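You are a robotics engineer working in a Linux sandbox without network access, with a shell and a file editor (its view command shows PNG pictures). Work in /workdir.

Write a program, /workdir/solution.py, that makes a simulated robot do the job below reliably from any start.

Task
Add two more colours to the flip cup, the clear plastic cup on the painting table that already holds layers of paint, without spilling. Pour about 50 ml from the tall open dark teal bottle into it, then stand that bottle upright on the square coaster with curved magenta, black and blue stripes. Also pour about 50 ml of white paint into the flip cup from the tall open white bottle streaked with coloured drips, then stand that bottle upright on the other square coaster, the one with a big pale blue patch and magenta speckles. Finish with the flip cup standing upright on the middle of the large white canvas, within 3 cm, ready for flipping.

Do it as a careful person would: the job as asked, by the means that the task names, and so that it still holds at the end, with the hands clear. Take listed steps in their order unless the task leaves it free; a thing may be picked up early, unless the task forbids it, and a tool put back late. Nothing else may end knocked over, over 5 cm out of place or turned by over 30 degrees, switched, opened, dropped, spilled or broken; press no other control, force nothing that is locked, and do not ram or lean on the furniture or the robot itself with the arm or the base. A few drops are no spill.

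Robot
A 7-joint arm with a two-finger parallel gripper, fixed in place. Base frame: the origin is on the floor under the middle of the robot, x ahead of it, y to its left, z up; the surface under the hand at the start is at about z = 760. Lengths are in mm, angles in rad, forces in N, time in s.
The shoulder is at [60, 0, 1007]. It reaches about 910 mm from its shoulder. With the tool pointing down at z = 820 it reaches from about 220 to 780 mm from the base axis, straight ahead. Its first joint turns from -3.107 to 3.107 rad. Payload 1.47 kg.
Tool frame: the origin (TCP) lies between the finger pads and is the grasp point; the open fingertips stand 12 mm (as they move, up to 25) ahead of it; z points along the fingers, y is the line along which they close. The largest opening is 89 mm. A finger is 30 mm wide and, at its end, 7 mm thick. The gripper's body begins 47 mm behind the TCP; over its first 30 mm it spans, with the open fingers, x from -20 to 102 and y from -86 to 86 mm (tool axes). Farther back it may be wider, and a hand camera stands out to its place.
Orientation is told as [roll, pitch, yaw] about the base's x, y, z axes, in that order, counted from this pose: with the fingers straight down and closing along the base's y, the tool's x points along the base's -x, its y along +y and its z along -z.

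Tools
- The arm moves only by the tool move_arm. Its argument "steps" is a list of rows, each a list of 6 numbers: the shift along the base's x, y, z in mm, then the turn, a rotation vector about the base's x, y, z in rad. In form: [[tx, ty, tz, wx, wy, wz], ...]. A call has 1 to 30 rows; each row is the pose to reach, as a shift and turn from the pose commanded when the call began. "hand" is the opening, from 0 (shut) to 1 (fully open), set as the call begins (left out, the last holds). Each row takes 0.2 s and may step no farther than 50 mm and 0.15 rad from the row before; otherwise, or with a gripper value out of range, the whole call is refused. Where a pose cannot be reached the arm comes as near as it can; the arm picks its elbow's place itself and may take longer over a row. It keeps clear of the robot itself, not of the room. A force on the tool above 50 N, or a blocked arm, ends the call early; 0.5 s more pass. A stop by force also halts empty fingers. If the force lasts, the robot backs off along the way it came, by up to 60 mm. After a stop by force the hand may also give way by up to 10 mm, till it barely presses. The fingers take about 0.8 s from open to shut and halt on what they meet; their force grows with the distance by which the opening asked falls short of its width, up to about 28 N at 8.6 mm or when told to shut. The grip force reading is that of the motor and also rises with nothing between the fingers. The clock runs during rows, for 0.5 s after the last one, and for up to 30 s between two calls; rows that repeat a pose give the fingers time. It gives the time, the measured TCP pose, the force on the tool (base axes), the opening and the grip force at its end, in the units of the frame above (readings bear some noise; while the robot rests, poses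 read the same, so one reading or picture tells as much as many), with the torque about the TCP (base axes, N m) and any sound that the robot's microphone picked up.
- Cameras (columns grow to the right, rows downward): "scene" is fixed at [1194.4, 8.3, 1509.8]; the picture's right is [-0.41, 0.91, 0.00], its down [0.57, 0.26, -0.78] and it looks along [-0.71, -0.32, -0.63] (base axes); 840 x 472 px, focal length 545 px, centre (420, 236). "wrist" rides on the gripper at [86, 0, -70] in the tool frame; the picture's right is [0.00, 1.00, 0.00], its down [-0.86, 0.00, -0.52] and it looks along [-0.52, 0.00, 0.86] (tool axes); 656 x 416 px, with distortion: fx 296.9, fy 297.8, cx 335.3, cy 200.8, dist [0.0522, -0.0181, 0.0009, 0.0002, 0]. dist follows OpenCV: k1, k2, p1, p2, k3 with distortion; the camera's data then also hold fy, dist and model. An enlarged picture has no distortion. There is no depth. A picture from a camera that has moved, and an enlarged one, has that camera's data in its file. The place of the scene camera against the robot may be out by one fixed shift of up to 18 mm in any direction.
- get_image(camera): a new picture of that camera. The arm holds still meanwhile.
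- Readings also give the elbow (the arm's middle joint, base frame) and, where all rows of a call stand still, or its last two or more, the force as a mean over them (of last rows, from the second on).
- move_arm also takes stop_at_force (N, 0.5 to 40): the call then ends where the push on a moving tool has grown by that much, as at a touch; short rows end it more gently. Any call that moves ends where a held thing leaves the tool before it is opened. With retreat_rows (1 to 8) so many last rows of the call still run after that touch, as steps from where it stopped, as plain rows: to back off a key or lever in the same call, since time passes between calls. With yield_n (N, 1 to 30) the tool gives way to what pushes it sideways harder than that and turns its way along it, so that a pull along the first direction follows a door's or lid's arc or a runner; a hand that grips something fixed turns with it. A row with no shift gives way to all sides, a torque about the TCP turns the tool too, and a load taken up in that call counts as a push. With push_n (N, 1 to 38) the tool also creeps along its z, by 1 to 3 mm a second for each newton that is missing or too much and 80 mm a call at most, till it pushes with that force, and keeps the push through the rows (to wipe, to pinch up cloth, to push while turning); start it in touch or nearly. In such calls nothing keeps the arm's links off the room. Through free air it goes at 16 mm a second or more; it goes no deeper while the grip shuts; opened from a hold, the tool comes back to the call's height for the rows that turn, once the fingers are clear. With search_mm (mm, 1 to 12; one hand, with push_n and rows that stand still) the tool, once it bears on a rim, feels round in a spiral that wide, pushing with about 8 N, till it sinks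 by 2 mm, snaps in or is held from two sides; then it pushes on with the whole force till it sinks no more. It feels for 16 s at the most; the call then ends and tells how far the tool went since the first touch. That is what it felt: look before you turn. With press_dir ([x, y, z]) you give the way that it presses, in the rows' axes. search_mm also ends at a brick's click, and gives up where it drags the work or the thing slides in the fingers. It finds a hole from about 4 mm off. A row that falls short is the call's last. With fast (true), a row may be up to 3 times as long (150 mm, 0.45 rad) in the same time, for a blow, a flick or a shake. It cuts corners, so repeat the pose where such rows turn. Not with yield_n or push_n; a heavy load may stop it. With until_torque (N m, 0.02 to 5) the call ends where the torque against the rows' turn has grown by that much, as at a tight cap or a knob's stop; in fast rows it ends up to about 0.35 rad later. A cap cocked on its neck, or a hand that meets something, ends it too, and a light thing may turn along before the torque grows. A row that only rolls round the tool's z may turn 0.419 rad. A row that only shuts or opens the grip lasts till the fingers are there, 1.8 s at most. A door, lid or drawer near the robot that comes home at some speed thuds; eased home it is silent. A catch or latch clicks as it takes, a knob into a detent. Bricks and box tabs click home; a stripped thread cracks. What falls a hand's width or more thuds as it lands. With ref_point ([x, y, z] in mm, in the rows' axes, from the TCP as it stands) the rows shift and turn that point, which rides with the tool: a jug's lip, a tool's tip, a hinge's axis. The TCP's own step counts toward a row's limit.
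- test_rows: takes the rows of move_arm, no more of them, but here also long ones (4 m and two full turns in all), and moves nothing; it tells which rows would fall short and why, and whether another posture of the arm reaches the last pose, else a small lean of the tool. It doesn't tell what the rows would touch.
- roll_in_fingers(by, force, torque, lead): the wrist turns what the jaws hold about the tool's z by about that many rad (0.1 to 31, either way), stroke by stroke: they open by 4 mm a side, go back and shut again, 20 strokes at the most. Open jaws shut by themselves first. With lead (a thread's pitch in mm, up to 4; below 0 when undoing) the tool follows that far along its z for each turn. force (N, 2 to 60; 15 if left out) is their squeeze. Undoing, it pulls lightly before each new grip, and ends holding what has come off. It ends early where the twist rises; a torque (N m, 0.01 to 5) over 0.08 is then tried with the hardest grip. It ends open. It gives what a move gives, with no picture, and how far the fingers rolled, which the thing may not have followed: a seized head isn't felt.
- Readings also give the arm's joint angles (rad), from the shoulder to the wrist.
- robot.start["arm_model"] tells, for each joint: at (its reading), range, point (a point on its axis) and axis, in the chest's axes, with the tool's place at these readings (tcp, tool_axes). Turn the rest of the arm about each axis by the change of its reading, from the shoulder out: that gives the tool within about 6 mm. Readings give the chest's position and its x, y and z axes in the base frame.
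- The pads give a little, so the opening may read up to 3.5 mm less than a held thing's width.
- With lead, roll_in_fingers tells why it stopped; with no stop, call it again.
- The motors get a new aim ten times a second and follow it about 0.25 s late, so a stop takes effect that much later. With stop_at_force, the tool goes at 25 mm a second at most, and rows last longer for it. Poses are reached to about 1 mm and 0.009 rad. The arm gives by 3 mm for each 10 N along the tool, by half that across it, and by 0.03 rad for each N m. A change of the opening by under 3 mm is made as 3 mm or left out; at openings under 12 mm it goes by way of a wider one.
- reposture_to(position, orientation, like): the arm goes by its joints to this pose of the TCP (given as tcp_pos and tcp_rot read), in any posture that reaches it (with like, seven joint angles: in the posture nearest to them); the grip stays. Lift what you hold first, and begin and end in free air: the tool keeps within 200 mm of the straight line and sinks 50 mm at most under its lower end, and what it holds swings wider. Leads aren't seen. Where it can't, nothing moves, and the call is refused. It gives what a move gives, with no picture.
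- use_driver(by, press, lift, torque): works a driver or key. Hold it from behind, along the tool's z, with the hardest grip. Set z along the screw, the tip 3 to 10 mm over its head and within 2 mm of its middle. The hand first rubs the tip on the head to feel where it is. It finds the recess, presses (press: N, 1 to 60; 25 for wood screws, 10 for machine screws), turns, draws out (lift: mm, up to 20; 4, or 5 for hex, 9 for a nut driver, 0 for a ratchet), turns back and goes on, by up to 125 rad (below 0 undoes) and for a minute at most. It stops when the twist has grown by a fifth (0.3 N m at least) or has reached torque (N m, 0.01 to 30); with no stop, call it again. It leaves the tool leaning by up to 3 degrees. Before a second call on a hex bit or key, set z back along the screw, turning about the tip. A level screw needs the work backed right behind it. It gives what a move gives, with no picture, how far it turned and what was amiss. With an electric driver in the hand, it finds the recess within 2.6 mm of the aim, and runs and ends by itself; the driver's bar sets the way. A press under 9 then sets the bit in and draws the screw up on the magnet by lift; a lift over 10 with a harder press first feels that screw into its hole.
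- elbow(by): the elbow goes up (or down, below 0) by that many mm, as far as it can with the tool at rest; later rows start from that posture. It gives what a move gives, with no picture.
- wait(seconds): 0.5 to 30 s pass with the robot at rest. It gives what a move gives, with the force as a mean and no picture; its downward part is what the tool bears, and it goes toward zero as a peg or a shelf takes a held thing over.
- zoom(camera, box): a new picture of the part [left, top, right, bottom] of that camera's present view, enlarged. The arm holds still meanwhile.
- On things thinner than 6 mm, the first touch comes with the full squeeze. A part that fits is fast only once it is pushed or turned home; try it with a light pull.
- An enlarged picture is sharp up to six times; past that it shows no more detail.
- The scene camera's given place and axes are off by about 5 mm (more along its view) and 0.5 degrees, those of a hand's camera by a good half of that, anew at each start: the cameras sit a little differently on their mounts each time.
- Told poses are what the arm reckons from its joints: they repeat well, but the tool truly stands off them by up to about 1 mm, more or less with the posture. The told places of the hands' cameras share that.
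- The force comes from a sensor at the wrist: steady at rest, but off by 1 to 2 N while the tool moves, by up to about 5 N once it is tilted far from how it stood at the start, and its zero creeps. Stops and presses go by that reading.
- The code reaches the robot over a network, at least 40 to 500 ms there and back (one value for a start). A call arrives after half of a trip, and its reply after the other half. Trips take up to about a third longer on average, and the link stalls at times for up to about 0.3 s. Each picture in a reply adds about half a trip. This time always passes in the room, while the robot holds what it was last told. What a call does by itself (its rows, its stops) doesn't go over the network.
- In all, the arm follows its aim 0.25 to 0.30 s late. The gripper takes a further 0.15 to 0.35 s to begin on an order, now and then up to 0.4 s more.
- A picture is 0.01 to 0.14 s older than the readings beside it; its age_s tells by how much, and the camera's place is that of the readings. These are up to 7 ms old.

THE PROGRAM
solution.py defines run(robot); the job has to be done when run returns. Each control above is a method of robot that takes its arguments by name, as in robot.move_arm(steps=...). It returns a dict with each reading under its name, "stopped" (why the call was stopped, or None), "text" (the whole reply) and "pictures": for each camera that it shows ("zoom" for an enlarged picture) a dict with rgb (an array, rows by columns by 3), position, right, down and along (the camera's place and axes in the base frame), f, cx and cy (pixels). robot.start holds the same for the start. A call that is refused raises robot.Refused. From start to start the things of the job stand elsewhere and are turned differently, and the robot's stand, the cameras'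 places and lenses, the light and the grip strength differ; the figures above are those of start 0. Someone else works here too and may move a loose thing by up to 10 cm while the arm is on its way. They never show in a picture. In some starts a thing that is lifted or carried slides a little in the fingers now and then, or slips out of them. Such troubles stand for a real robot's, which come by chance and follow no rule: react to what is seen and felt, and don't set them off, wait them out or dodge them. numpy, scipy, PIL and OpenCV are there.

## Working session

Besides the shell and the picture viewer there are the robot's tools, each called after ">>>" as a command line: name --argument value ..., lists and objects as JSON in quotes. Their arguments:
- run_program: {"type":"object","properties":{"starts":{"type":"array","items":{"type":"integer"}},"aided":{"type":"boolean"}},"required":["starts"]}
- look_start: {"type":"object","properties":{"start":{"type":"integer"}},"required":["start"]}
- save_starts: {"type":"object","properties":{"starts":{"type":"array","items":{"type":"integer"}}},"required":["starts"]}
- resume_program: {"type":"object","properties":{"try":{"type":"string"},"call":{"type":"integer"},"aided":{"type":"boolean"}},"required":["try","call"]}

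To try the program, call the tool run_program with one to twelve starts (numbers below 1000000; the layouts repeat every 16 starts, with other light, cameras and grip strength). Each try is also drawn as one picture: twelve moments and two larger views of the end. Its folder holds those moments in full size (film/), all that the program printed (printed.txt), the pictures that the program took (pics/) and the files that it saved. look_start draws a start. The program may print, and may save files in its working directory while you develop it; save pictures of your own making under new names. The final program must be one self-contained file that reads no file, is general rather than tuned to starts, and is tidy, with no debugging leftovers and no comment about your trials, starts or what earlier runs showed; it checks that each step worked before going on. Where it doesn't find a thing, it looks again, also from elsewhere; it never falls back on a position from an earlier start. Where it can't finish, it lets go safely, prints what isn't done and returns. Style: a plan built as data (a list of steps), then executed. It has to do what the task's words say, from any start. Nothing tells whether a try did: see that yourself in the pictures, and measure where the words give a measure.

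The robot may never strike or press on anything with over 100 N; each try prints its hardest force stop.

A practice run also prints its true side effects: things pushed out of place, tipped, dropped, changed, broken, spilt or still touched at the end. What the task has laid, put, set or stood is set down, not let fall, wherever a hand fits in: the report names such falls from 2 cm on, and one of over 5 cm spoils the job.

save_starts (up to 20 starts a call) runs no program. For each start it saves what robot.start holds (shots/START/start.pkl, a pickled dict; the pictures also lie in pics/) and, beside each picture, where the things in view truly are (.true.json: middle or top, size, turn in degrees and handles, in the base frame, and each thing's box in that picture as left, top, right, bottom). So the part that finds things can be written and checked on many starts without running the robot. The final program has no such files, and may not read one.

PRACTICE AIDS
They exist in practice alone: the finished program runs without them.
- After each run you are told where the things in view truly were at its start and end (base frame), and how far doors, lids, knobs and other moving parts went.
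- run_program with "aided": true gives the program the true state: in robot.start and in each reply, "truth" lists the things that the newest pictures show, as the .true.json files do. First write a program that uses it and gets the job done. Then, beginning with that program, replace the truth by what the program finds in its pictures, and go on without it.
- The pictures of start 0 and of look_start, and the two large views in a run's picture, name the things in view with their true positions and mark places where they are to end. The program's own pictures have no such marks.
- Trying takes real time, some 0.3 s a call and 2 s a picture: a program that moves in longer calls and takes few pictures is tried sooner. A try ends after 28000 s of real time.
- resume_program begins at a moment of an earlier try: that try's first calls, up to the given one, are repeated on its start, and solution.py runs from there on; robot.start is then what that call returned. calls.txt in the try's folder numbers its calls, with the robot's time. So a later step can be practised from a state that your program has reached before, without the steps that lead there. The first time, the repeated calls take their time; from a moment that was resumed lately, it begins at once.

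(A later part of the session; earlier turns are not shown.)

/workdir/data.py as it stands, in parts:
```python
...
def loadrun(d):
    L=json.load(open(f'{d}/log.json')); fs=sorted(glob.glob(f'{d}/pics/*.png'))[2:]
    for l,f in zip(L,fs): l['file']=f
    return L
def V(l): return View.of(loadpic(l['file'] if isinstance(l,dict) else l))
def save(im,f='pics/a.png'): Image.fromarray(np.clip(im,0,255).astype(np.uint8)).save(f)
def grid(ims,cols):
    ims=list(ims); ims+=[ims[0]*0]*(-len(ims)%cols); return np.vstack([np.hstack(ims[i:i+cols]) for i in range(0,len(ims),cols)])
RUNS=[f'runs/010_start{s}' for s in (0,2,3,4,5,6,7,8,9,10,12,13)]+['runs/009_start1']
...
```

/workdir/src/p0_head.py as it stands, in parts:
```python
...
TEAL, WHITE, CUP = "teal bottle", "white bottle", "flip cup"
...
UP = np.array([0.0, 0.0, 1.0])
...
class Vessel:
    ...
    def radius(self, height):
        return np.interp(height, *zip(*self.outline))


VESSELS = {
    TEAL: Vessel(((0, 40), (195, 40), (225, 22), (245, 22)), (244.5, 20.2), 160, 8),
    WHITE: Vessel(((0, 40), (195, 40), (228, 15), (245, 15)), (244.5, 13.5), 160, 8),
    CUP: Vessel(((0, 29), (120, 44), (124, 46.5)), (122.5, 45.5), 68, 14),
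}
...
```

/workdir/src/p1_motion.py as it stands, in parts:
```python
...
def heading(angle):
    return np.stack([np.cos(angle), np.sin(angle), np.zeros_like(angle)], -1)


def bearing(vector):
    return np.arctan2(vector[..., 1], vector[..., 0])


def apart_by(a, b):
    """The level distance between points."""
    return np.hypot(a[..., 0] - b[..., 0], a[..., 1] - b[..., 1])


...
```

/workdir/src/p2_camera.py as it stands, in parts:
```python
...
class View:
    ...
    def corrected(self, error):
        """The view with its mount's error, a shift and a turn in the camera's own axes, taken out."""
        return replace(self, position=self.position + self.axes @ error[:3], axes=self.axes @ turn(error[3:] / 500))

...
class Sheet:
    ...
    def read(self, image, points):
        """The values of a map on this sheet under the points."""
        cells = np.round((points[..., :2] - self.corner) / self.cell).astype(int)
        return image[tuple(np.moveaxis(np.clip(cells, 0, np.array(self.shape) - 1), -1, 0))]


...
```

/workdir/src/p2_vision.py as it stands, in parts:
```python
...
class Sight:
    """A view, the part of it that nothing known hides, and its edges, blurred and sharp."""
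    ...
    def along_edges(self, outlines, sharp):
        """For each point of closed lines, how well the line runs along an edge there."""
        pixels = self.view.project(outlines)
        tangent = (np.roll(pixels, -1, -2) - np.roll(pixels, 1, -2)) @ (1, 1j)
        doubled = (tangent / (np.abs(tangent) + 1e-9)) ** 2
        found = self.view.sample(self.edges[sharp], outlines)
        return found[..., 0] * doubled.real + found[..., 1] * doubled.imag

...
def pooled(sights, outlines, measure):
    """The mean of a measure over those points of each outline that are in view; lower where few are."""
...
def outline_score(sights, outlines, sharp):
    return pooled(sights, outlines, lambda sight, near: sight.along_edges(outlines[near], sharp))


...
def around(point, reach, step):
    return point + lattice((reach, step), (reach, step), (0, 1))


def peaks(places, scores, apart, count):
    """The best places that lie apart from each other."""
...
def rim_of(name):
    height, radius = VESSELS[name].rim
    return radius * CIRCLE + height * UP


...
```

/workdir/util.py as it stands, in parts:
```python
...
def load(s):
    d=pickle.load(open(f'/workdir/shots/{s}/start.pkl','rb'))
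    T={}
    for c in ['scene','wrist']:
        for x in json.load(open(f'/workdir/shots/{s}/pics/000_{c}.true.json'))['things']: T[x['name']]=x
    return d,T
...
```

```bash
cd /workdir; cat data.py; echo ------; cat src/exp3.py; echo -----; cat src/exp5.py; echo -----; cat src/aid.py; echo ----; cat t1.py; echo ----; cat t8.py; echo ----; cat t9.py; echo ----; cat t10.py; ls runs
```

```text
import json,glob,time,pickle,os
from util import loadpic
from PIL import Image
for f in ['p0_head','p1_motion','p2_camera','p2_relief','p2_vision']:
    if os.path.exists(f'/workdir/src/{f}.py'): exec(compile(open(f'/workdir/src/{f}.py').read(),f,'exec'))
np.set_printoptions(precision=2,suppress=True,linewidth=200)
def loadrun(d):
    L=json.load(open(f'{d}/log.json')); fs=sorted(glob.glob(f'{d}/pics/*.png'))[2:]
    for l,f in zip(L,fs): l['file']=f
    return L
def V(l): return View.of(loadpic(l['file'] if isinstance(l,dict) else l))
def save(im,f='pics/a.png'): Image.fromarray(np.clip(im,0,255).astype(np.uint8)).save(f)
def grid(ims,cols):
    ims=list(ims); ims+=[ims[0]*0]*(-len(ims)%cols); return np.vstack([np.hstack(ims[i:i+cols]) for i in range(0,len(ims),cols)])
RUNS=[f'runs/010_start{s}' for s in (0,2,3,4,5,6,7,8,9,10,12,13)]+['runs/009_start1']
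def survey(d):
    L=loadrun(d); e,s,op=pickle.load(open(f'{d}/cal.pkl','rb')); vs=[V(l).corrected(e) for l in L if l['tag']=='survey']; sc=V(f'{d}/pics/000_scene.png').corrected(s)
    T={}
    for l in L:
        if l['tag']=='survey':
            for k,t in l['truth'].items(): T.setdefault(k,np.array(t.get('centre',t.get('top')),float))
    return vs+[sc],[op]*len(vs)+[np.ones(sc.rgb.shape[:2],np.float32)],T,L
NAMES={TEAL:'teal paint bottle',WHITE:'white paint bottle',CUP:'flip cup',STRIPED:'magenta and black coaster',SPECKLED:'pale blue and magenta coaster',CANVAS:'large canvas face'}
RUNS2=sorted(glob.glob('runs/011_*'))
def survey2(d):
    L=loadrun(d); e,s,op=pickle.load(open(f'{d}/cal.pkl','rb')); vs=[V(l).corrected(e) for l in L if l['tag']=='survey']; sc=V(f'{d}/pics/000_scene.png').corrected(s)
    T=json.load(open(f'{d}/truth.json')); return vs,op,sc,T
def P(T,n): t=T[NAMES.get(n,n)]; return np.array(t.get('centre',t.get('top')),float)
def rel(d):
    cl,corner,lo,hi=pickle.load(open(f'{d}/rel.pkl','rb')); return [View(np.dstack([c[0].astype(np.float32)]*3),*c[1:],np.zeros(5)) for c in cl],Sheet(corner,lo.shape,10.),lo,hi
def plot(series,xr,yr,size=(600,300)):
    im=np.full((size[1],size[0],3),255,np.uint8); cols=[(200,0,0),(0,140,0),(0,0,220),(200,120,0),(140,0,140),(0,140,140)]
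    for x in np.linspace(*xr,6): u=int((x-xr[0])/(xr[1]-xr[0])*(size[0]-1)); cv2.line(im,(u,0),(u,size[1]),(220,220,220)); cv2.putText(im,'%g'%x,(u+2,size[1]-4),0,.4,(0,0,0))
    for y in np.linspace(*yr,5): u=int((1-(y-yr[0])/(yr[1]-yr[0]))*(size[1]-1)); cv2.line(im,(0,u),(size[0],u),(220,220,220)); cv2.putText(im,'%.2g'%y,(2,u+12),0,.4,(0,0,0))
    for k,(x,y) in enumerate(series):
        p=np.column_stack([(np.array(x)-xr[0])/(xr[1]-xr[0])*size[0],(1-(np.array(y)-yr[0])/(yr[1]-yr[0]))*size[1]]); cv2.polylines(im,[np.round(np.nan_to_num(p)).astype(np.int32)],False,cols[k%6],1,cv2.LINE_AA)
    return im
------
import json
NAMES={TEAL:'teal paint bottle',WHITE:'white paint bottle',CUP:'flip cup',STRIPED:'magenta and black coaster',SPECKLED:'pale blue and magenta coaster',CANVAS:'large canvas face'}
VIEWS=[(600,-50,0),(600,-25,0),(600,0,0),(600,25,0),(600,50,0),(400,65,0),(400,22,0),(400,-22,0),(400,-65,0),(200,-50,90),(200,0,90),(200,50,90)]
def run(robot):
    np.set_printoptions(precision=2,suppress=True,linewidth=200)
    T={t['name']:t for t in robot.start['truth']}; L=truth_layout(T); arm=Arm(robot.start); pl=Planner(arm); D=Driver(robot); log=[]; held=[None]
    def note(tag,r,**k):
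        nonlocal L
        now={t['name']:t for t in r.get('truth',[])}
        for n,t in now.items():
            key='centre' if 'centre' in t else 'top'
            if n in T and n!=NAMES.get(held[0]) and np.linalg.norm(np.subtract(t[key],T[n][key]))>3:
                print('MOVED',tag,D.reading['clock'],n,T[n][key],t[key],t.get('tilt'),'tcp',D.reading['tcp_pos'])
                for a,b in NAMES.items():
                    if b==n: L=L.moved(a,[*t[key][:2],L.places[a][2]])
            T[n]=t
        log.append(dict(tag=tag,clock=D.reading['clock'],tcp=D.reading['tcp_pos'],rot=D.reading['tcp_rot'],w=D.width,truth={a:now[b] for a,b in NAMES.items() if b in now},**k)); json.dump(log,open('log.json','w'))
    def pic(tag,cam='wrist',**k): note(tag,robot.get_image(camera=cam),**k)
    def go(poses,g,**k):
        s=D.glide(*g.tool(poses),**k)
        if s: print('STOP',D.reading['clock'],s[:150],D.reading['tcp_pos'],D.width)
        return s
    c=robot.start['pictures']['scene']; p=c['position']+c['along']*(TABLE-c['position'][2])/c['along'][2]; b0=bearing(p-arm.shoulder)
    pos,ax=D.tool(); D.glide(np.array([[*pos[:2],max(pos[2],1200)]]),ax[None])
    for r,b,y in VIEWS:
        b=b0+np.radians(b); ax=turn((b+np.radians(y))*UP)@pitched(1.03); pos=arm.shoulder*(1,1,0)+r*heading(b)+1300*UP-ax@(86,0,-70)
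        q,ok=arm.follow(np.array([[b,-0.3,0,1.3,0,1.0,-np.radians(y)]]),pos[None],ax[None],30)
        try: D.reposture(pos,ax,q[0])
        except robot.Refused as e: print('refused',e); continue
        if np.abs(D.q-q[0]).max()>0.2 or D.reading['stopped']: print(r,b,q,ok,D.q,D.reading['stopped'])
        pic('survey')
    note('cupzoom',zoom_at(robot,L.places[CUP]+60*UP,70))
    def here(pose): return Options(D.q[None],pose[None],np.zeros(1))
    def first(o): o=o.best(1); return {k:v[0] for k,v in o.chosen.items()},o.cost
    for name,stand in [(TEAL,STRIPED),(WHITE,SPECKLED),(CUP,CANVAS)]:
        g=Grip.usual(name)
        for attempt in range(3):
            o=pl.pick(name,L).best(40)
            if name!=CUP: o=pl.pour(o,g,L).best(40)
            c,cost=first(pl.stand(o,L.places[stand],g,L))
            D.reposture(*g.tool(c['pick'][0]),c['posture']); pic('above',name=name); pic('above','scene'); go(c['pick'][1:2],g); pic('before',name=name)
            if np.linalg.norm(L.places[name]-c['pick'][2,:3])<3:
                go(g.backed_off(c['pick'][2:3],50),g); pic('near',name=name)
                if np.linalg.norm(L.places[name]-c['pick'][2,:3])<3: break
            go(c['pick'][1:2],g); go(c['pick'][0:1],g)
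        pose=c['pick'][2]; go(pose[None],g,step=8); w0=D.weigh(2); pic('around',name=name); held[0]=name
        if name==CUP:
            final=[73,70,67][int(T['large canvas face']['top'][0]+T['large canvas face']['top'][1])//10%3]
            for w in range(79,final-1,-3): D.hand(w/89,5); print('cup',w,D.width,D.reading['grasp_force'])
        else: D.hand(0)
        pic('gripped',name=name); pose=raised(pose,20); go(pose[None],g,step=8); weight=D.weigh(2)-w0; pic('lifted',name=name); print(name,'weight %.2f'%weight,D.width,cost)
        if name!=CUP:
            for attempt in range(3):
                c,cost=first(pl.stand(pl.pour(here(pose),g,L).best(40),L.places[stand],g,L)); cup=L.places[CUP]; style=c['pour']
                P=lambda t: pouring_poses(VESSELS[name],cup,style,np.atleast_1d(t))
                if go(legs(list(c['to cup']),(2,10,10,2)),g): pic('stop','scene'); return
                pic('atcup','scene'); go(P(np.linspace(0,.6,12)),g); pic('look',name=name,style=list(style)); 
                if np.linalg.norm(cup-L.places[CUP])<3: break
                go(P(np.linspace(.6,0,12)),g); pose=P(0)[0]
            def cupzoom(tag):
                pos,ax=D.tool(); d=(cup+85*UP-pos-ax@(86,0,-70))@ax@np.array([[0,1,0],[-0.857,0,-0.515],[-0.515,0,0.857]]).T
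                u,v=np.clip(335+297*d[0]/d[2],130,526),np.clip(200+297*d[1]/d[2],100,316); note(tag,robot.zoom(camera='wrist',box=[u-130,v-100,u+130,v+100]))
            cupzoom('lookzoom'); t=1.40
            if go(P(np.linspace(.6,t,20)),g): pic('stop','scene'); return
            ws=[D.weigh(1)]; total=0; out=''
            while t<1.8:
                t+=0.02 if t<1.49 else 0.01; D.send(*g.tool(P(t))); a=D.weigh(.5); pic('tilt',t=t,name=name); b=D.weigh(1); ws.append((a+b)/2); out+=f' {t:.2f}:{ws[0]-a:.2f},{ws[0]-b:.2f}'
                ref=np.median(ws[-9:-3]) if len(ws)>5 else np.median(ws)
                if len(ws)>3 and ref-ws[-1]>0.2 and ref-ws[-2]>0.08: break
            for i in range(25):
                w=D.weigh(1); out+=f' {ref-w:.2f}'
                if ref-w>0.55: break
            pic('end',name=name); t-=0.12; D.send(*g.tool(P(t))); out+=f' back {ref-D.weigh(2):.2f}'; print(style,out)
            go(P(np.linspace(t,.6,20)),g); pic('look',name=name); cupzoom('lookzoom'); go(P(np.linspace(.6,0,12)),g); pose=P(0)[0]
        for attempt in range(3):
            spot=L.places[stand]; c,cost=first(pl.stand(here(pose),spot,g,L)); path=legs(list(c['to stand']),(2,10,10,2))
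            if go(path[:17],g): pic('stop','scene'); return
            pic('way',name=name)
            if go(path[17:],g): pic('stop','scene'); return
            pic('over',name=name); pic('over','scene'); pose=path[-1]
            if np.linalg.norm(spot-L.places[stand])<3: break
        D.glide(*g.tool(raised(c['leave'][:1],-10)),step=3,stop_at_force=2); print('down',D.tool()[0][2]-g.tool(c['leave'][0])[0][2],'lifts',c['to stand'][:,2]-760); D.hand(1)
        go(c['leave'][1:2],g); pic('after',name=name); go(c['leave'][2:],g); pic('left',name=name); L=L.moved(name,L.places[stand]); note('cupzoom',zoom_at(robot,L.places[CUP]+60*UP,70)); held[0]=None
-----
import json,time
STATIONS=([(340,1330,1.12,b,y) for b,y in zip(range(-60,61,24),itertools.cycle((0.55,-0.55)))]
         +[(650,1310,0.85,b,y) for b,y in zip(range(55,-56,-22),itertools.cycle((-0.45,0.45)))])
def run(robot):
    np.set_printoptions(precision=2,suppress=True,linewidth=200)
    arm=Arm(robot.start); D=Driver(robot); log=[]; T={t['name']:t for t in robot.start['truth']}
    def pic(tag,cam='wrist'):
        r=robot.get_image(camera=cam); T.update({t['name']:t for t in r['truth']})
        log.append(dict(tag=tag,clock=D.reading['clock'],tcp=D.reading['tcp_pos'],rot=D.reading['tcp_rot'],q=list(D.q))); json.dump(log,open('log.json','w')); json.dump(T,open('truth.json','w'))
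    c=robot.start['pictures']['scene']; p=c['position']+c['along']*(TABLE-c['position'][2])/c['along'][2]; b0=bearing(p-arm.shoulder)
    pos,ax=D.tool(); D.glide(np.array([[*pos[:2],max(pos[2],1210)]]),ax[None])
    for r,z,pit,b,y in STATIONS:
        b=b0+np.radians(b)
        for y in (y,-y,1.0):
            ax=turn((b+y)*UP)@pitched(pit); pos=arm.shoulder*(1,1,0)+r*heading(b)+z*UP-ax@(86,0,-70)
            q,ok=arm.follow(np.array([[b,-0.3,0,1.3,0,1.0,-y]]),pos[None],ax[None],30); c,rad=arm.links(q)
            if (arm.post_gap(c)-rad).min()>25 and bearing(pos-arm.shoulder)<2.1: break
        else: continue
        try: D.reposture(pos,ax,q[0])
        except robot.Refused as e: print('refused',r,round(np.degrees(b))); continue
        if np.abs(D.q-q[0]).max()>0.3 or D.reading['stopped']: print(r,round(np.degrees(b)),q,ok,D.q,D.reading['stopped'])
        pic('survey'); s=D.glide((pos+50*ax[:,1]*np.sign(y))[None],ax[None]); pic('survey')
        if s: print(r,round(np.degrees(b)),s[:80])
    pic('last','scene')
-----
def truth_layout(T):
    c=T['large canvas face']; a=np.radians(c['yaw']-90); R=np.array([[np.cos(a),np.sin(a)],[-np.sin(a),np.cos(a)]])
    corner=np.array([-600.,-1000]); g=np.stack(np.meshgrid(np.arange(190),np.arange(220),indexing='ij'),-1)*10+corner
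    u=(g-c['top'][:2])@R.T; H=np.zeros(u.shape[:2])
    def cyl(x,y,r,h): m=np.hypot(u[...,0]-x,u[...,1]-y)<=r+3; H[m]=np.maximum(H[m],h)
    def box(x,y,a,b,h): m=(abs(u[...,0]-x)<=a)&(abs(u[...,1]-y)<=b); H[m]=np.maximum(H[m],h)
    for y in (600,685): cyl(-192,y,29,145); cyl(-192,y,16,175)
    cyl(-183,800,45,150); box(-10,705,110,85,20); cyl(271,205,30,195); cyl(271,205,15,250); cyl(450,700,45,124); cyl(450,800,30,260); cyl(-45,865,42,95)
    cyl(-104,420,26,20); cyl(-75,339,20,35); box(0,0,178,228,80); box(195,950,130,130,75); cyl(-140,1000,80,290)
    for x in (-158,160):
        for y in (-215,220): cyl(x,y,43,62)
    P=lambda n,z: np.array([*T[n]['centre'][:2],z],float)
    return Layout(Clutter(corner,H),{TEAL:P('teal paint bottle',760),WHITE:P('white paint bottle',760),CUP:P('flip cup',760),STRIPED:P('magenta and black coaster',767),SPECKLED:P('pale blue and magenta coaster',767),CANVAS:np.array(c['top'],float)})

def zoom_at(robot,p,w):
    c=robot.start['pictures']['scene']; d=p-c['position']; u=c['cx']+c['f']*(d@c['right'])/(d@c['along']); v=c['cy']+c['f']*(d@c['down'])/(d@c['along'])
    u=np.clip(u,w,840-w); v=np.clip(v,w*.56,472-w*.56)
    return robot.zoom(camera='scene',box=[u-w,v-w*.56,u+w,v+w*.56])
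def show(n,r):
    print(n,r['clock'],r['stopped'],r['tcp_pos'],'F',r.get('mean force',r['wrist_force']),'M',r['moment'],'w',r['gripper_width'],r['grasp_force'])
def tr(r,n):
    for t in r.get('truth',[]):
        if t['name']==n: return {k:v for k,v in t.items() if k in('centre','tilt','yaw') or k not in('name','size','box','foot_top_z')}
----
exec(open('data.py').read())
ms=[]
for d in RUNS2:
    L=loadrun(d); vs=[V(l) for l in L if l['tag']=='survey']; sc=V(f'{d}/pics/000_scene.png'); t0=time.time()
    g=np.array([v.rgb.mean(2) for v in vs]); hi=blur(np.percentile(g,90,axis=0).astype(np.float32),1.5); ms.append(cv2.resize(hi,(328,208)))
    fingers=hi<0.5*np.median(hi); op=(~grow(fingers,4)).astype(np.float32)
    mid=sc.hit(np.array([0,0,1.]),TABLE); sh=Sheet.around(mid,750,2.5)
    e,s=mount_errors(vs[::2]+[sc],[op]*len(vs[::2])+[np.ones(sc.rgb.shape[:2],np.float32)],sh); t1=time.time()-t0
    e1,_=mount_errors(vs[1::2]+[sc],[op]*len(vs[::2])+[np.ones(sc.rgb.shape[:2],np.float32)],sh)
    print(d[-7:],len(vs),e,e1-e,s,round(t1,1),flush=True); pickle.dump((e,s,op),open(f'{d}/cal.pkl','wb'))
vs,op,sc,T=survey2(RUNS2[1]); save(grid([cv2.resize(v.rgb*(0.5+0.5*op[...,None]),(437,277),interpolation=cv2.INTER_AREA) for v in vs[::2]],4))
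----
exec(open('data.py').read())
from util import load
import sys
ims=[]
def col(h): return cv2.resize(cv2.applyColorMap(np.clip((h+20)*255/330,0,255).astype(np.uint8),cv2.COLORMAP_TURBO)[30:-20,30:-20,::-1],None,fx=4,fy=4,interpolation=cv2.INTER_NEAREST)
_fv=find_vessel
def find_vessel(n,s,f):
    r=_fv(n,s,f); print('   ',n,len(f),'%.2f'%r[0],end=' '); return r
_l=like_flip_cup
def like_flip_cup(s,f):
    r=_l(s,f); print("%.2f"%r,end=","); return r
arm=Arm(load(0)[0])
for d in RUNS2:
    vs,op,sc,T=survey2(d); t0=time.time(); S=Survey(vs,op); print(d,'%.0fs'%(time.time()-t0)); pl={}
    for n in VESSELS:
        f=S.vessel(n,pl.values()); print(None if f is None else (f-P(T,n))[:2],end='')
        if f is not None: pl[n]=f
    print(' %.0fs'%(time.time()-t0)); cs=S.coasters()
    for n,c in cs.items(): pl[n]=c.pose[:3]; print('   ',n,(c.pose[:3]-P(T,n))[:2],end='')
    c=S.canvas(); print('  canvas',None if c is None else c-P(T,CANVAS),'%.0fs'%(time.time()-t0)); cl=S.clutter(pl,arm); ims.append(col(cl.heights))
    pickle.dump((cl.corner[:2],cl.heights,{**pl,CANVAS:c},{n:(c.pose,c.pattern) for n,c in cs.items()}),open(f'{d}/lay.pkl','wb'))
save(grid(ims,4))
----
exec(open('data.py').read())
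d='runs/009_start1'; L=loadrun(d); e,s,op=pickle.load(open(f'{d}/cal.pkl','rb')); print(e)
for i,l in enumerate(L):
    if l['tag'] in('gripped','lifted','look','way','over','end','after') and 'wrist' in l['file']:
        n=l['name']; v=V(l).corrected(e); ves=VESSELS[n]; t0=time.time()
        tcp=np.array(l['tcp']); ax=Rotation.from_euler('xyz',l['rot']).as_matrix()@TOOL_DOWN; lv=v.within(tcp,ax)
        if l['tag']=='gripped': H=Hold(Grip.usual(n),lv)
        g=H.measure(lv); sc=H.score
        A=ax@g.axes.T; foot=tcp-A@g.offset
        t=l['truth'].get(n); tv=(np.array(t['centre'])-foot)@A-(0,0,122.5 if n!=CUP else 62) if t else None
        print(i,l['tag'],n[:5],'%.2f'%sc,g.offset,'%.3f'%np.arcsin(-g.axes[2,2]),tv,'%.1fs'%(time.time()-t0))
----
exec(open('data.py').read())
OFF=np.vstack([np.zeros(6),np.random.default_rng(0).normal(size=(400,6))])
def climb(score,best,spread,rounds=10):
    for k in range(rounds):
        tries=best+OFF[:,:len(best)]*spread*0.7**k*(-1)**k; sc=score(tries); best=tries[sc.argmax()]
    return sc.max(),best
C2=heading(np.linspace(0,2*np.pi,120,endpoint=False)); rr=lambda h: 29+0.124*h; vol=lambda h: np.pi/3*h*(29**2+29*rr(h)+rr(h)**2)/1000
def disc(v,p,z0):
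    im=np.log(v.rgb[...,0]+15); ring=lambda dr: v.sample(im,p[:,None,:3]+(rr(p[:,2]-z0)+dr)[:,None,None]*C2)
    return np.clip(np.min([ring(.5),ring(1.2),ring(1.9)],0)-ring(-.5),0,.8).mean(1)
ims=[]
d='runs/009_start1'; L=loadrun(d); c=np.array([*L[20]['truth'][CUP]['centre'][:2],TABLE])
e,s,op=pickle.load(open(f'{d}/cal.pkl','rb'))
Z=[(L[i]['file'],c,h) for i,h in ((11,60),(41,71),(84,89))]+[(f'runs/007_start0/pics/{n}_zoom.png',np.array([440,105,779.]),h) for n,h in (('022',60),('177',75),('344',112))]
for f,c,h in Z:
    v=V(f); S=Sight(v); Ss=Sight(v.shrunk(2)); foot=find_rims(CUP,[Ss],c+lattice((50,2),(50,2),(0,1)),3)[0][1]
    s1,b=climb(lambda p: sum(outline_score([S],p[:,None,:2]@np.eye(3)[:2]+foot+r*C2+122.5*UP,1) for r in (44.3,46.5)),np.zeros(2),np.ones(2)); foot=foot+(*b,0)
    p=foot+h*UP+lattice((0,1),(0,1),(8,.1)); b=p[disc(v,p,c[2]).argmax()]; h=b[2]-c[2]
    print(f[-25:],(foot-c)[:2],'%.1f %.1f'%(h,vol(h))); im=v.rgb.copy()
    for q in np.vstack([v.project(b[:3]+rr(h)*CIRCLE),v.project(foot+45.5*CIRCLE+122.5*UP)]): cv2.circle(im,tuple(np.round(q).astype(int)),1,(255,255,0),-1)
    u=int(v.project(foot+80*UP)[0]); u=np.clip(u,200,im.shape[1]-200); ims.append(cv2.resize(im[:360,u-200:u+200],(600,540)))
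save(grid(ims,3)); c=Z[0][1]
for i,l in enumerate(L):
    if l['tag']=='look':
        w=V(l); z=V(L[i+1]); R=w.axes.T@z.axes; wc=w.corrected(e); z=replace(z,position=wc.position,axes=wc.axes@R)
        for v in (wc,z):
            p=c+75*UP+lattice((4,.5),(4,.5),(30,1)); b=p[disc(v,p,TABLE).argmax()]; s2,b=climb(lambda p: disc(v,p,TABLE),b,np.array([.3,.3,1])); print(i,'%.2f'%s2,b-c,'%.1f'%vol(b[2]-TABLE))
    if l['tag'] in('before','near','around','after','above') and l.get('name')==CUP and 'wrist' in l['file']:
        v=V(l).corrected(e); c2=np.array(l['truth'][CUP]['centre'],float)-62*UP
        p=c2+75*UP+lattice((4,.5),(4,.5),(30,1)); b=p[disc(v,p,c2[2]).argmax()]; s2,b=climb(lambda p: disc(v,p,c2[2]),b,np.array([.3,.3,1])); print(i,l['tag'],'%.2f'%s2,b-c2,'%.1f'%vol(b[2]-c2[2]))
002_start0
003_start14
004_start11
004_start13
005_start6
006_start0
007_start0
008_start0
008_start1
008_start3
009_start1
010_start0
010_start10
010_start12
010_start13
010_start2
010_start3
010_start4
010_start5
010_start6
010_start7
010_start8
010_start9
011_start16
011_start17
011_start18
011_start19
011_start20
011_start23
011_start24
011_start27
```

```bash
cd /workdir; cat > t11.py <<'EOF'
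exec(open('data.py').read())
ims=[]
for d in ['runs/009_start1','runs/010_start4']:
    L=loadrun(d)
    for l in L:
        if l['tag'] in('above','before','near','after') and 'wrist' in l['file'] and l.get('name') in (WHITE,CUP):
            ims.append(cv2.resize(V(l).image,(437,277),interpolation=cv2.INTER_AREA)); print(d,l['tag'],l['name'])
save(grid(ims[:16],4))
EOF
python t11.py; cat util.py; ls runs/010_start4 | head -20; tail -5 runs/010_start4/calls.txt
```

```text
runs/009_start1 above white bottle
runs/009_start1 before white bottle
runs/009_start1 near white bottle
runs/009_start1 after white bottle
runs/009_start1 above flip cup
runs/009_start1 before flip cup
runs/009_start1 near flip cup
runs/009_start1 after flip cup
runs/010_start4 above white bottle
runs/010_start4 before white bottle
runs/010_start4 near white bottle
runs/010_start4 above flip cup
runs/010_start4 before flip cup
runs/010_start4 near flip cup
import json,pickle,numpy as np,cv2
from PIL import Image
def load(s):
    d=pickle.load(open(f'/workdir/shots/{s}/start.pkl','rb'))
    T={}
    for c in ['scene','wrist']:
        for x in json.load(open(f'/workdir/shots/{s}/pics/000_{c}.true.json'))['things']: T[x['name']]=x
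    return d,T
def loadpic(p):
    j=json.load(open(p.replace('.png','.json')))
    j={k:(np.array(v) if isinstance(v,list) else v) for k,v in j.items()}
    j['rgb']=np.array(Image.open(p).convert('RGB'))
    return j
def ray(c,u,v):
    return c['along']+c['right']*(u-c['cx'])/c['f']+c['down']*(v-c['cy'])/c.get('fy',c['f'])
def hit(c,u,v,z):
    r=ray(c,u,v); return c['position']+r*(z-c['position'][2])/r[2]
def proj(c,P):
    d=np.asarray(P,float)-c['position']; z=d@c['along']; x=d@c['right']/z; y=d@c['down']/z
    if 'dist' in c:
        k1,k2,p1,p2,k3=c['dist']; r2=x*x+y*y; k=1+k1*r2+k2*r2*r2+k3*r2**3
        x,y=x*k+2*p1*x*y+p2*(r2+2*x*x),y*k+p1*(r2+2*y*y)+2*p2*x*y
    return np.stack([c['cx']+c['f']*x,c['cy']+c.get('fy',c['f'])*y],-1)
cal.pkl
calls.txt
film
film.png
log.json
pics
printed.txt
solution.py
54 74.2 s move_arm
55 74.4 s get_image
56 76.2 s move_arm
57 79.0 s move_arm
58 79.1 s get_image
```

View /workdir/pics/a.png

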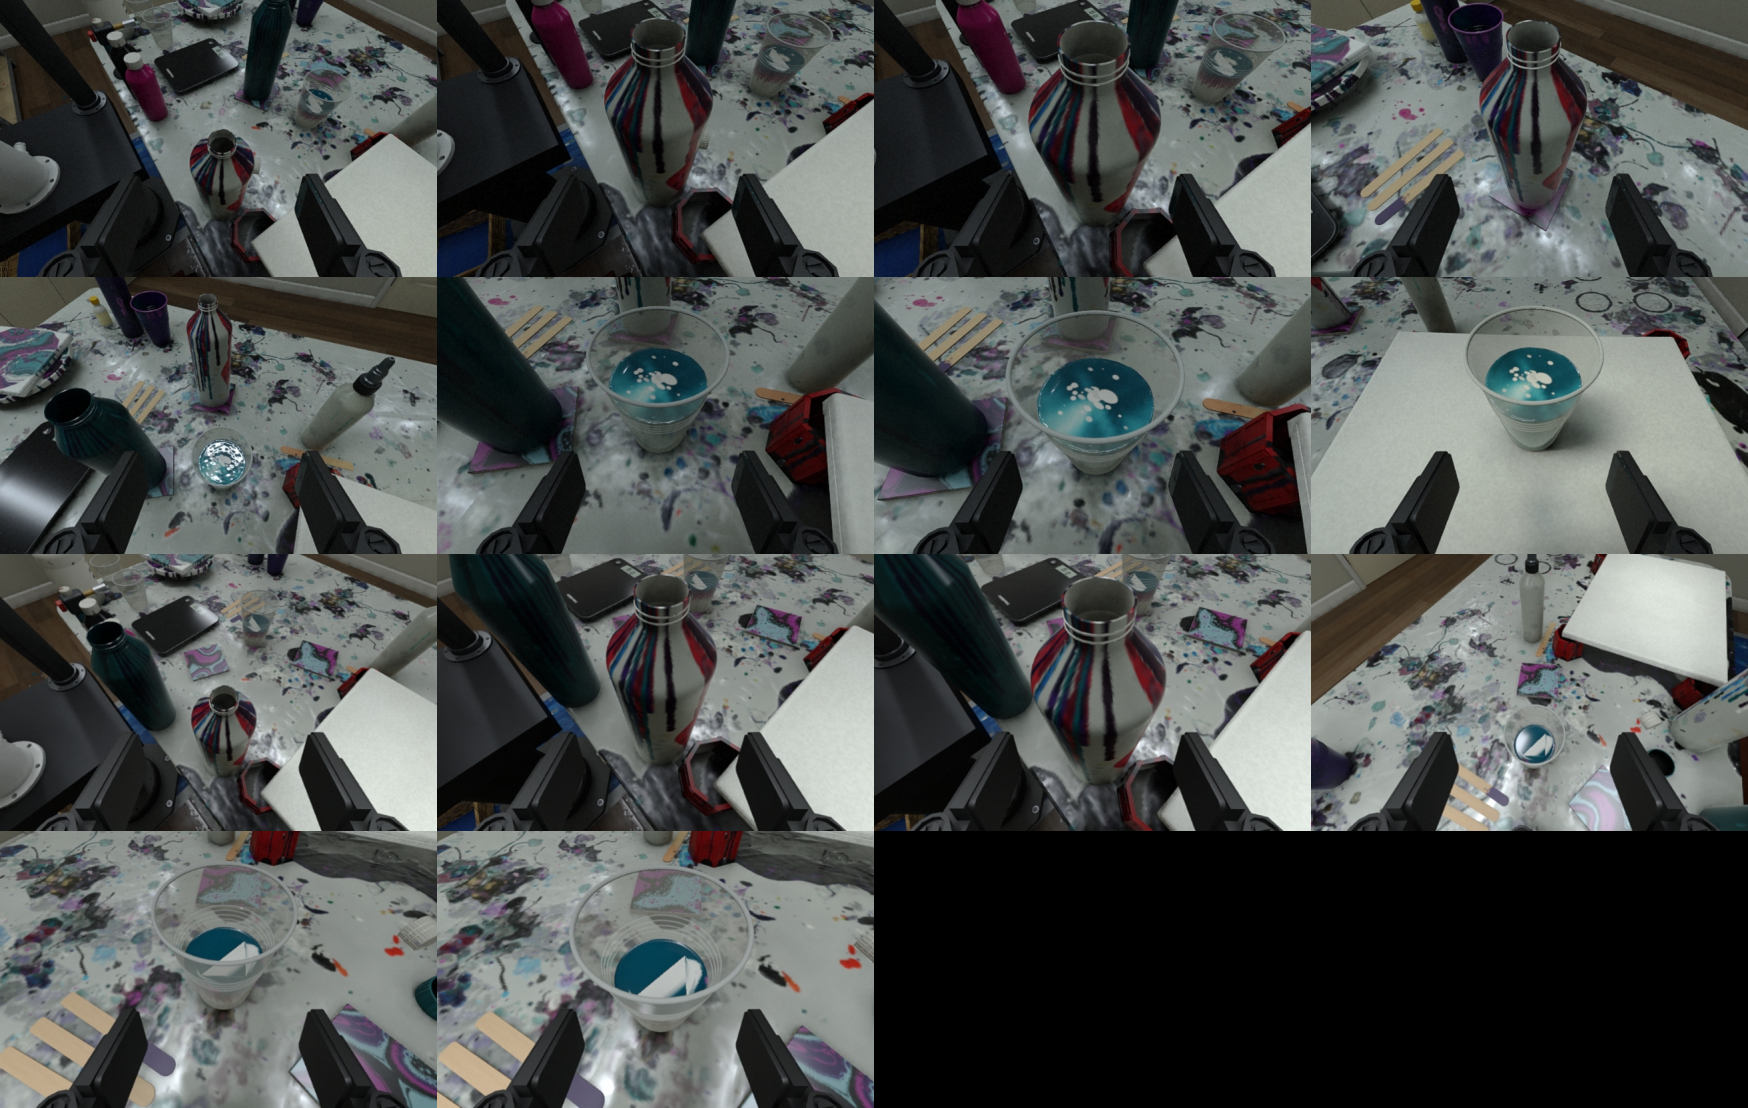

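```bash
cd /workdir; cat > t12.py <<'EOF'
exec(open('data.py').read())
def sides_of(name, feet, eye):
    vessel=VESSELS[name]; (low, r0), (high, r1) = vessel.outline[:2]
    heights = low + (high-low)*np.linspace(0.3, 0.97, 20); radii = vessel.radius(heights)
    to_eye = eye - feet
    spread = np.arccos(np.clip((radii + (r1-r0)/(high-low)*(to_eye[:,2:]-heights)) / apart_by(eye, feet)[:,None], -1, 1))
    left, right = (feet[:,None] + radii[:,None]*heading(bearing(to_eye)[:,None] + s*spread) + heights[:,None]*UP for s in (1,-1))
    return np.concatenate([left, right[:,::-1]],1)
def sc(name,sights,feet,sharp):
    return np.array([outline_score(sights, feet[:,None]+rim_of(name), sharp), np.mean([outline_score([s], sides_of(name,feet,s.view.position), sharp) for s in sights],0)])
def refine(name,sights,foot,w):
    for reach, step in ((4, 1), (0.75, 0.25)):
        near = around(foot, reach, step); s=sc(name,sights,near,True); k=(w@s).argmax(); foot=near[k]
    return s[:,k],foot
w=np.array([.5,.5]); res={}
for d in RUNS:
    L=loadrun(d); e,s,op=pickle.load(open(f'{d}/cal.pkl','rb'))
    for l in L:
        if l['tag'] in('above','before','near','after') and 'wrist' in l['file'] and l['name'] in l['truth']:
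            n=l['name']; v=V(l).corrected(e); S=[Sight(v,op)]; t=np.array(l['truth'][n]['centre'],float)-(62 if n==CUP else 122.5)*UP
            s0,f0=refine(n,S,t,w); feet=around(t,125,2.5); feet=feet[apart_by(feet,t)>14]; feet=feet[apart_by(feet,v.position)>50]
            fs=[refine(n,S,f,w) for f in peaks(feet,w@sc(n,S,feet,False),12,6)]; s1,f1=max(fs,key=lambda p:w@p[0])
            res.setdefault((n,l['tag']),[]).append([*s0,w@s0,*s1,w@s1,apart_by(f0,t),apart_by(f1,t)])
for k,v in res.items():
    v=np.array(v); print(k,len(v),'true min',v[:,:3].min(0),'mean',v[:,:3].mean(0),'false max',v[:,3:6].max(0),'margin min %.2f'%(v[:,2]-v[:,5]).min(),'err',np.sort(v[:,6])[[len(v)//2,-1]],'fd',np.sort(v[:,7])[len(v)//2].round())
EOF
python t12.py
```

```text
('teal bottle', 'above') 13 true min [0.75 0.3  0.57] mean [0.84 0.47 0.65] false max [0.43 0.8  0.54] margin min 0.04 err [1.25 3.76] fd 87.0
('teal bottle', 'before') 13 true min [0.78 0.14 0.49] mean [0.85 0.47 0.66] false max [0.49 0.82 0.44] margin min 0.05 err [1.77 4.32] fd 85.0
('teal bottle', 'near') 13 true min [0.63 0.02 0.4 ] mean [0.8  0.43 0.61] false max [0.5  0.72 0.5 ] margin min -0.11 err [1.95 4.83] fd 83.0
('white bottle', 'above') 13 true min [0.45 0.53 0.55] mean [0.61 0.64 0.62] false max [0.68 0.75 0.64] margin min -0.04 err [1.46 3.18] fd 119.0
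('white bottle', 'before') 10 true min [0.44 0.37 0.44] mean [0.57 0.56 0.56] false max [0.57 0.82 0.5 ] margin min 0.01 err [2.66 4.32] fd 68.0
('white bottle', 'near') 10 true min [0.39 0.34 0.4 ] mean [0.57 0.59 0.58] false max [0.71 0.82 0.63] margin min -0.04 err [2.57 4.76] fd 78.0
('flip cup', 'above') 13 true min [0.52 0.49 0.55] mean [0.65 0.69 0.67] false max [0.4  0.88 0.53] margin min 0.01 err [1.35 3.35] fd 38.0
('flip cup', 'before') 13 true min [0.61 0.32 0.5 ] mean [0.7  0.39 0.55] false max [0.26 0.81 0.49] margin min 0.04 err [1.5  4.14] fd 96.0
('flip cup', 'near') 13 true min [0.6  0.39 0.49] mean [0.7  0.43 0.57] false max [0.27 0.83 0.48] margin min 0.03 err [1.46 4.91] fd 79.0
('teal bottle', 'after') 1 true min [0.89 0.6  0.74] mean [0.89 0.6  0.74] false max [0.16 0.7  0.43] margin min 0.31 err [1.27 1.27] fd 87.0
('white bottle', 'after') 1 true min [0.58 0.53 0.56] mean [0.58 0.53 0.56] false max [0.75 0.25 0.5 ] margin min 0.06 err [1.9 1.9] fd 38.0
('flip cup', 'after') 1 true min [0.69 0.54 0.62] mean [0.69 0.54 0.62] false max [0.23 0.37 0.3 ] margin min 0.32 err [1.77 1.77] fd 34.0
```

```bash
cd /workdir; cat > t13.py <<'EOF'
exec(open('data.py').read())
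# mean along-edge response for circles (height, radius), near and far side, and meridians
acc={}
for d in RUNS:
    L=loadrun(d); e,s,op=pickle.load(open(f'{d}/cal.pkl','rb'))
    for l in L:
        if l['tag'] in('above','before','near') and 'wrist' in l['file'] and l['name'] in l['truth'] and l['name']!=CUP:
            n=l['name']; v=V(l).corrected(e); S=Sight(v,op); t=np.array(l['truth'][n]['centre'],float)-122.5*UP
            near=around(t,4,.5); f=near[outline_score([S],near[:,None]+rim_of(n),True).argmax()]
            b=bearing(v.position-f); hs=np.arange(180,250,.5); rs=np.arange(8,44,.5); H,R=np.meshgrid(hs,rs,indexing='ij')
            pts=f+R.reshape(-1,1,1)*heading(b+np.linspace(0,2*np.pi,60,endpoint=False))+H.reshape(-1,1,1)*UP
            a=S.along_edges(pts,True); near_=np.r_[0:13,48:60]; far=np.r_[17:44]
            acc.setdefault(n,[]).append([a[:,near_].mean(1).reshape(H.shape),a[:,far].mean(1).reshape(H.shape)])
ims=[]
for n,a in acc.items():
    for m in np.mean(a,0):
        im=cv2.resize(cv2.applyColorMap(np.clip(128+m[::-1]*160,0,255).astype(np.uint8),cv2.COLORMAP_TURBO)[...,::-1],None,fx=5,fy=5,interpolation=cv2.INTER_NEAREST).copy()
        for h in range(180,250,10): cv2.putText(im,str(h),(0,int((250-h)*10)),0,.4,(0,0,0))
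        for r in range(10,44,5): cv2.putText(im,str(r),((r-8)*10,12),0,.4,(0,0,0))
        pts=np.array([((r-8)*10,(250-h)*10) for h,r in VESSELS[n].outline],np.int32); cv2.polylines(im,[pts],False,(0,0,0))
        ims.append(im)
save(grid(ims,4))
EOF
python t13.py
```

```text
(no output)
```

View /workdir/pics/a.png

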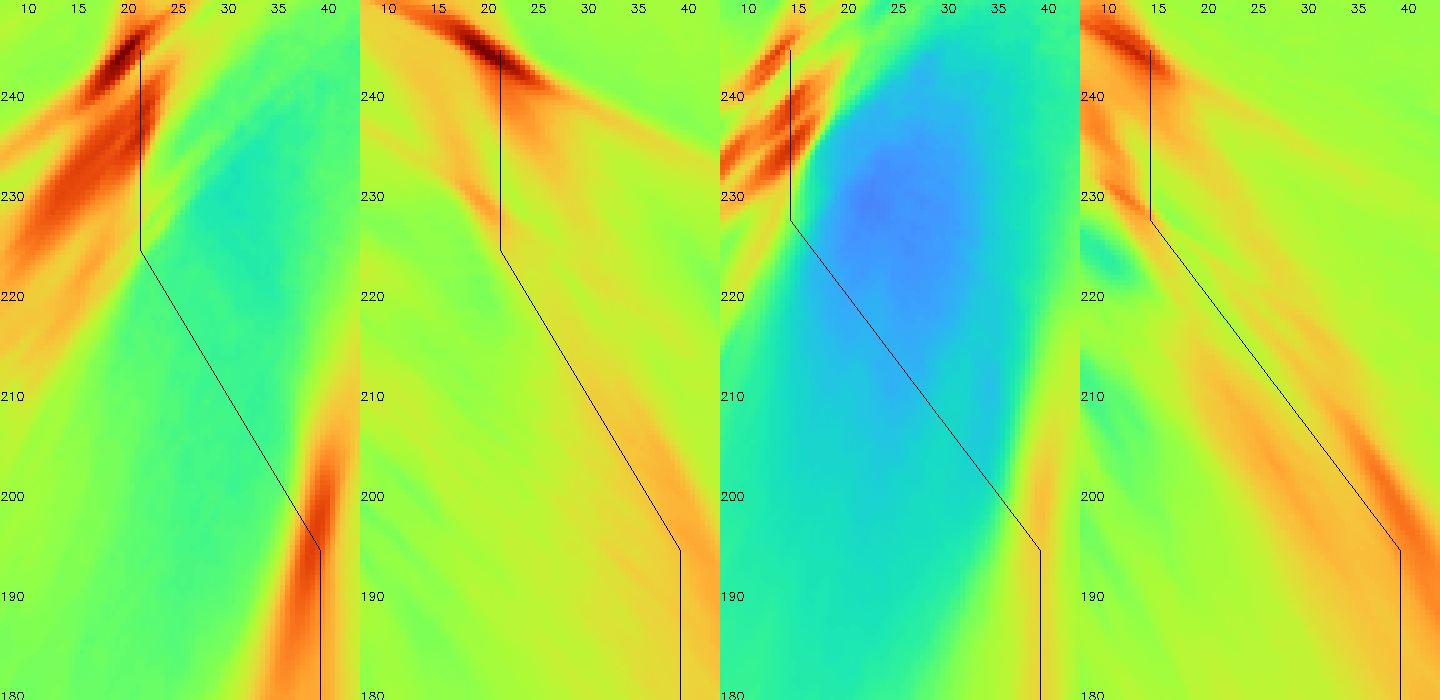

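```bash
cd /workdir; cat > t12.py <<'EOF'
exec(open('data.py').read())
MARKS={TEAL:((238,22,0,1),(197,40,np.pi,1),(197,40,0,1)),WHITE:((238.5,15.3,0,1),(234.5,15.3,0,1),(222,21,0,-1),(209,30,0,-1),(197,40,np.pi,1)),CUP:((122.5,45.5,0,1),)}
ARC=np.linspace(-1.3,1.3,24)
def marks(name,sight,feet,sharp):
    h,r,side,sign=np.array(MARKS[name]).T[...,None]
    arcs=(r[...,None]*heading(bearing(sight.view.position-feet)[:,None,None]+side+ARC)+h[...,None]*UP).reshape(len(feet),-1,3)+feet[:,None]
    return pooled([sight],arcs,lambda s,near: s.along_edges(arcs[near],sharp)*np.repeat(sign,len(ARC)))
def sc(name,sights,feet,sharp):
    return np.array([outline_score(sights, feet[:,None]+rim_of(name), sharp), np.mean([marks(name,s,feet,sharp) for s in sights],0)])
def refine(name,sights,foot,w):
    for reach, step in ((4, 1), (0.75, 0.25)):
        near = around(foot, reach, step); s=sc(name,sights,near,True); k=(w@s).argmax(); foot=near[k]
    return s[:,k],foot
w=np.array([.4,.6]); res={}
for d in RUNS:
    L=loadrun(d); e,s,op=pickle.load(open(f'{d}/cal.pkl','rb'))
    for l in L:
        if l['tag'] in('above','before','near','after') and 'wrist' in l['file'] and l['name'] in l['truth'] and l['name']!=CUP:
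            n=l['name']; v=V(l).corrected(e); S=[Sight(v,op)]; t=np.array(l['truth'][n]['centre'],float)-(62 if n==CUP else 122.5)*UP
            s0,f0=refine(n,S,t,w); feet=around(t,125,2.5); feet=feet[apart_by(feet,t)>14]; feet=feet[apart_by(feet,v.position)>50]
            fs=[refine(n,S,f,w) for f in peaks(feet,w@sc(n,S,feet,False),12,6)]; s1,f1=max(fs,key=lambda p:w@p[0])
            res.setdefault((n,l['tag']),[]).append([*s0,w@s0,*s1,w@s1,apart_by(f0,t),apart_by(f1,t)])
for k,v in res.items():
    v=np.array(v); print(k,len(v),'true min',v[:,:3].min(0),'mean',v[:,:3].mean(0),'false max',v[:,3:6].max(0),'margin min %.2f'%(v[:,2]-v[:,5]).min(),'err',np.sort(v[:,6])[[len(v)//2,-1]],'fd',np.sort(v[:,7])[len(v)//2].round())
EOF
python t12.py
```

```text
('teal bottle', 'above') 13 true min [0.8  0.47 0.62] mean [0.86 0.55 0.68] false max [0.61 0.43 0.41] margin min 0.25 err [1.06 3.47] fd 85.0
('teal bottle', 'before') 13 true min [0.77 0.34 0.54] mean [0.85 0.42 0.59] false max [0.   0.75 0.45] margin min 0.12 err [2.02 4.32] fd 81.0
('teal bottle', 'near') 13 true min [0.5  0.37 0.52] mean [0.78 0.49 0.6 ] false max [0.   0.86 0.52] margin min 0.05 err [1.68 4.37] fd 77.0
('white bottle', 'above') 13 true min [0.52 0.42 0.46] mean [0.63 0.45 0.52] false max [0.7  0.41 0.4 ] margin min 0.09 err [1.27 2.7 ] fd 116.0
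('white bottle', 'before') 10 true min [0.43 0.4  0.41] mean [0.55 0.48 0.51] false max [0.61 0.24 0.29] margin min 0.18 err [2.47 4.56] fd 39.0
('white bottle', 'near') 10 true min [0.42 0.41 0.42] mean [0.55 0.44 0.48] false max [0.52 0.21 0.32] margin min 0.17 err [2.69 4.12] fd 37.0
('teal bottle', 'after') 1 true min [0.87 0.45 0.62] mean [0.87 0.45 0.62] false max [0.   0.65 0.39] margin min 0.23 err [1.77 1.77] fd 74.0
('white bottle', 'after') 1 true min [0.58 0.45 0.5 ] mean [0.58 0.45 0.5 ] false max [0.48 0.17 0.3 ] margin min 0.20 err [1.9 1.9] fd 103.0
```

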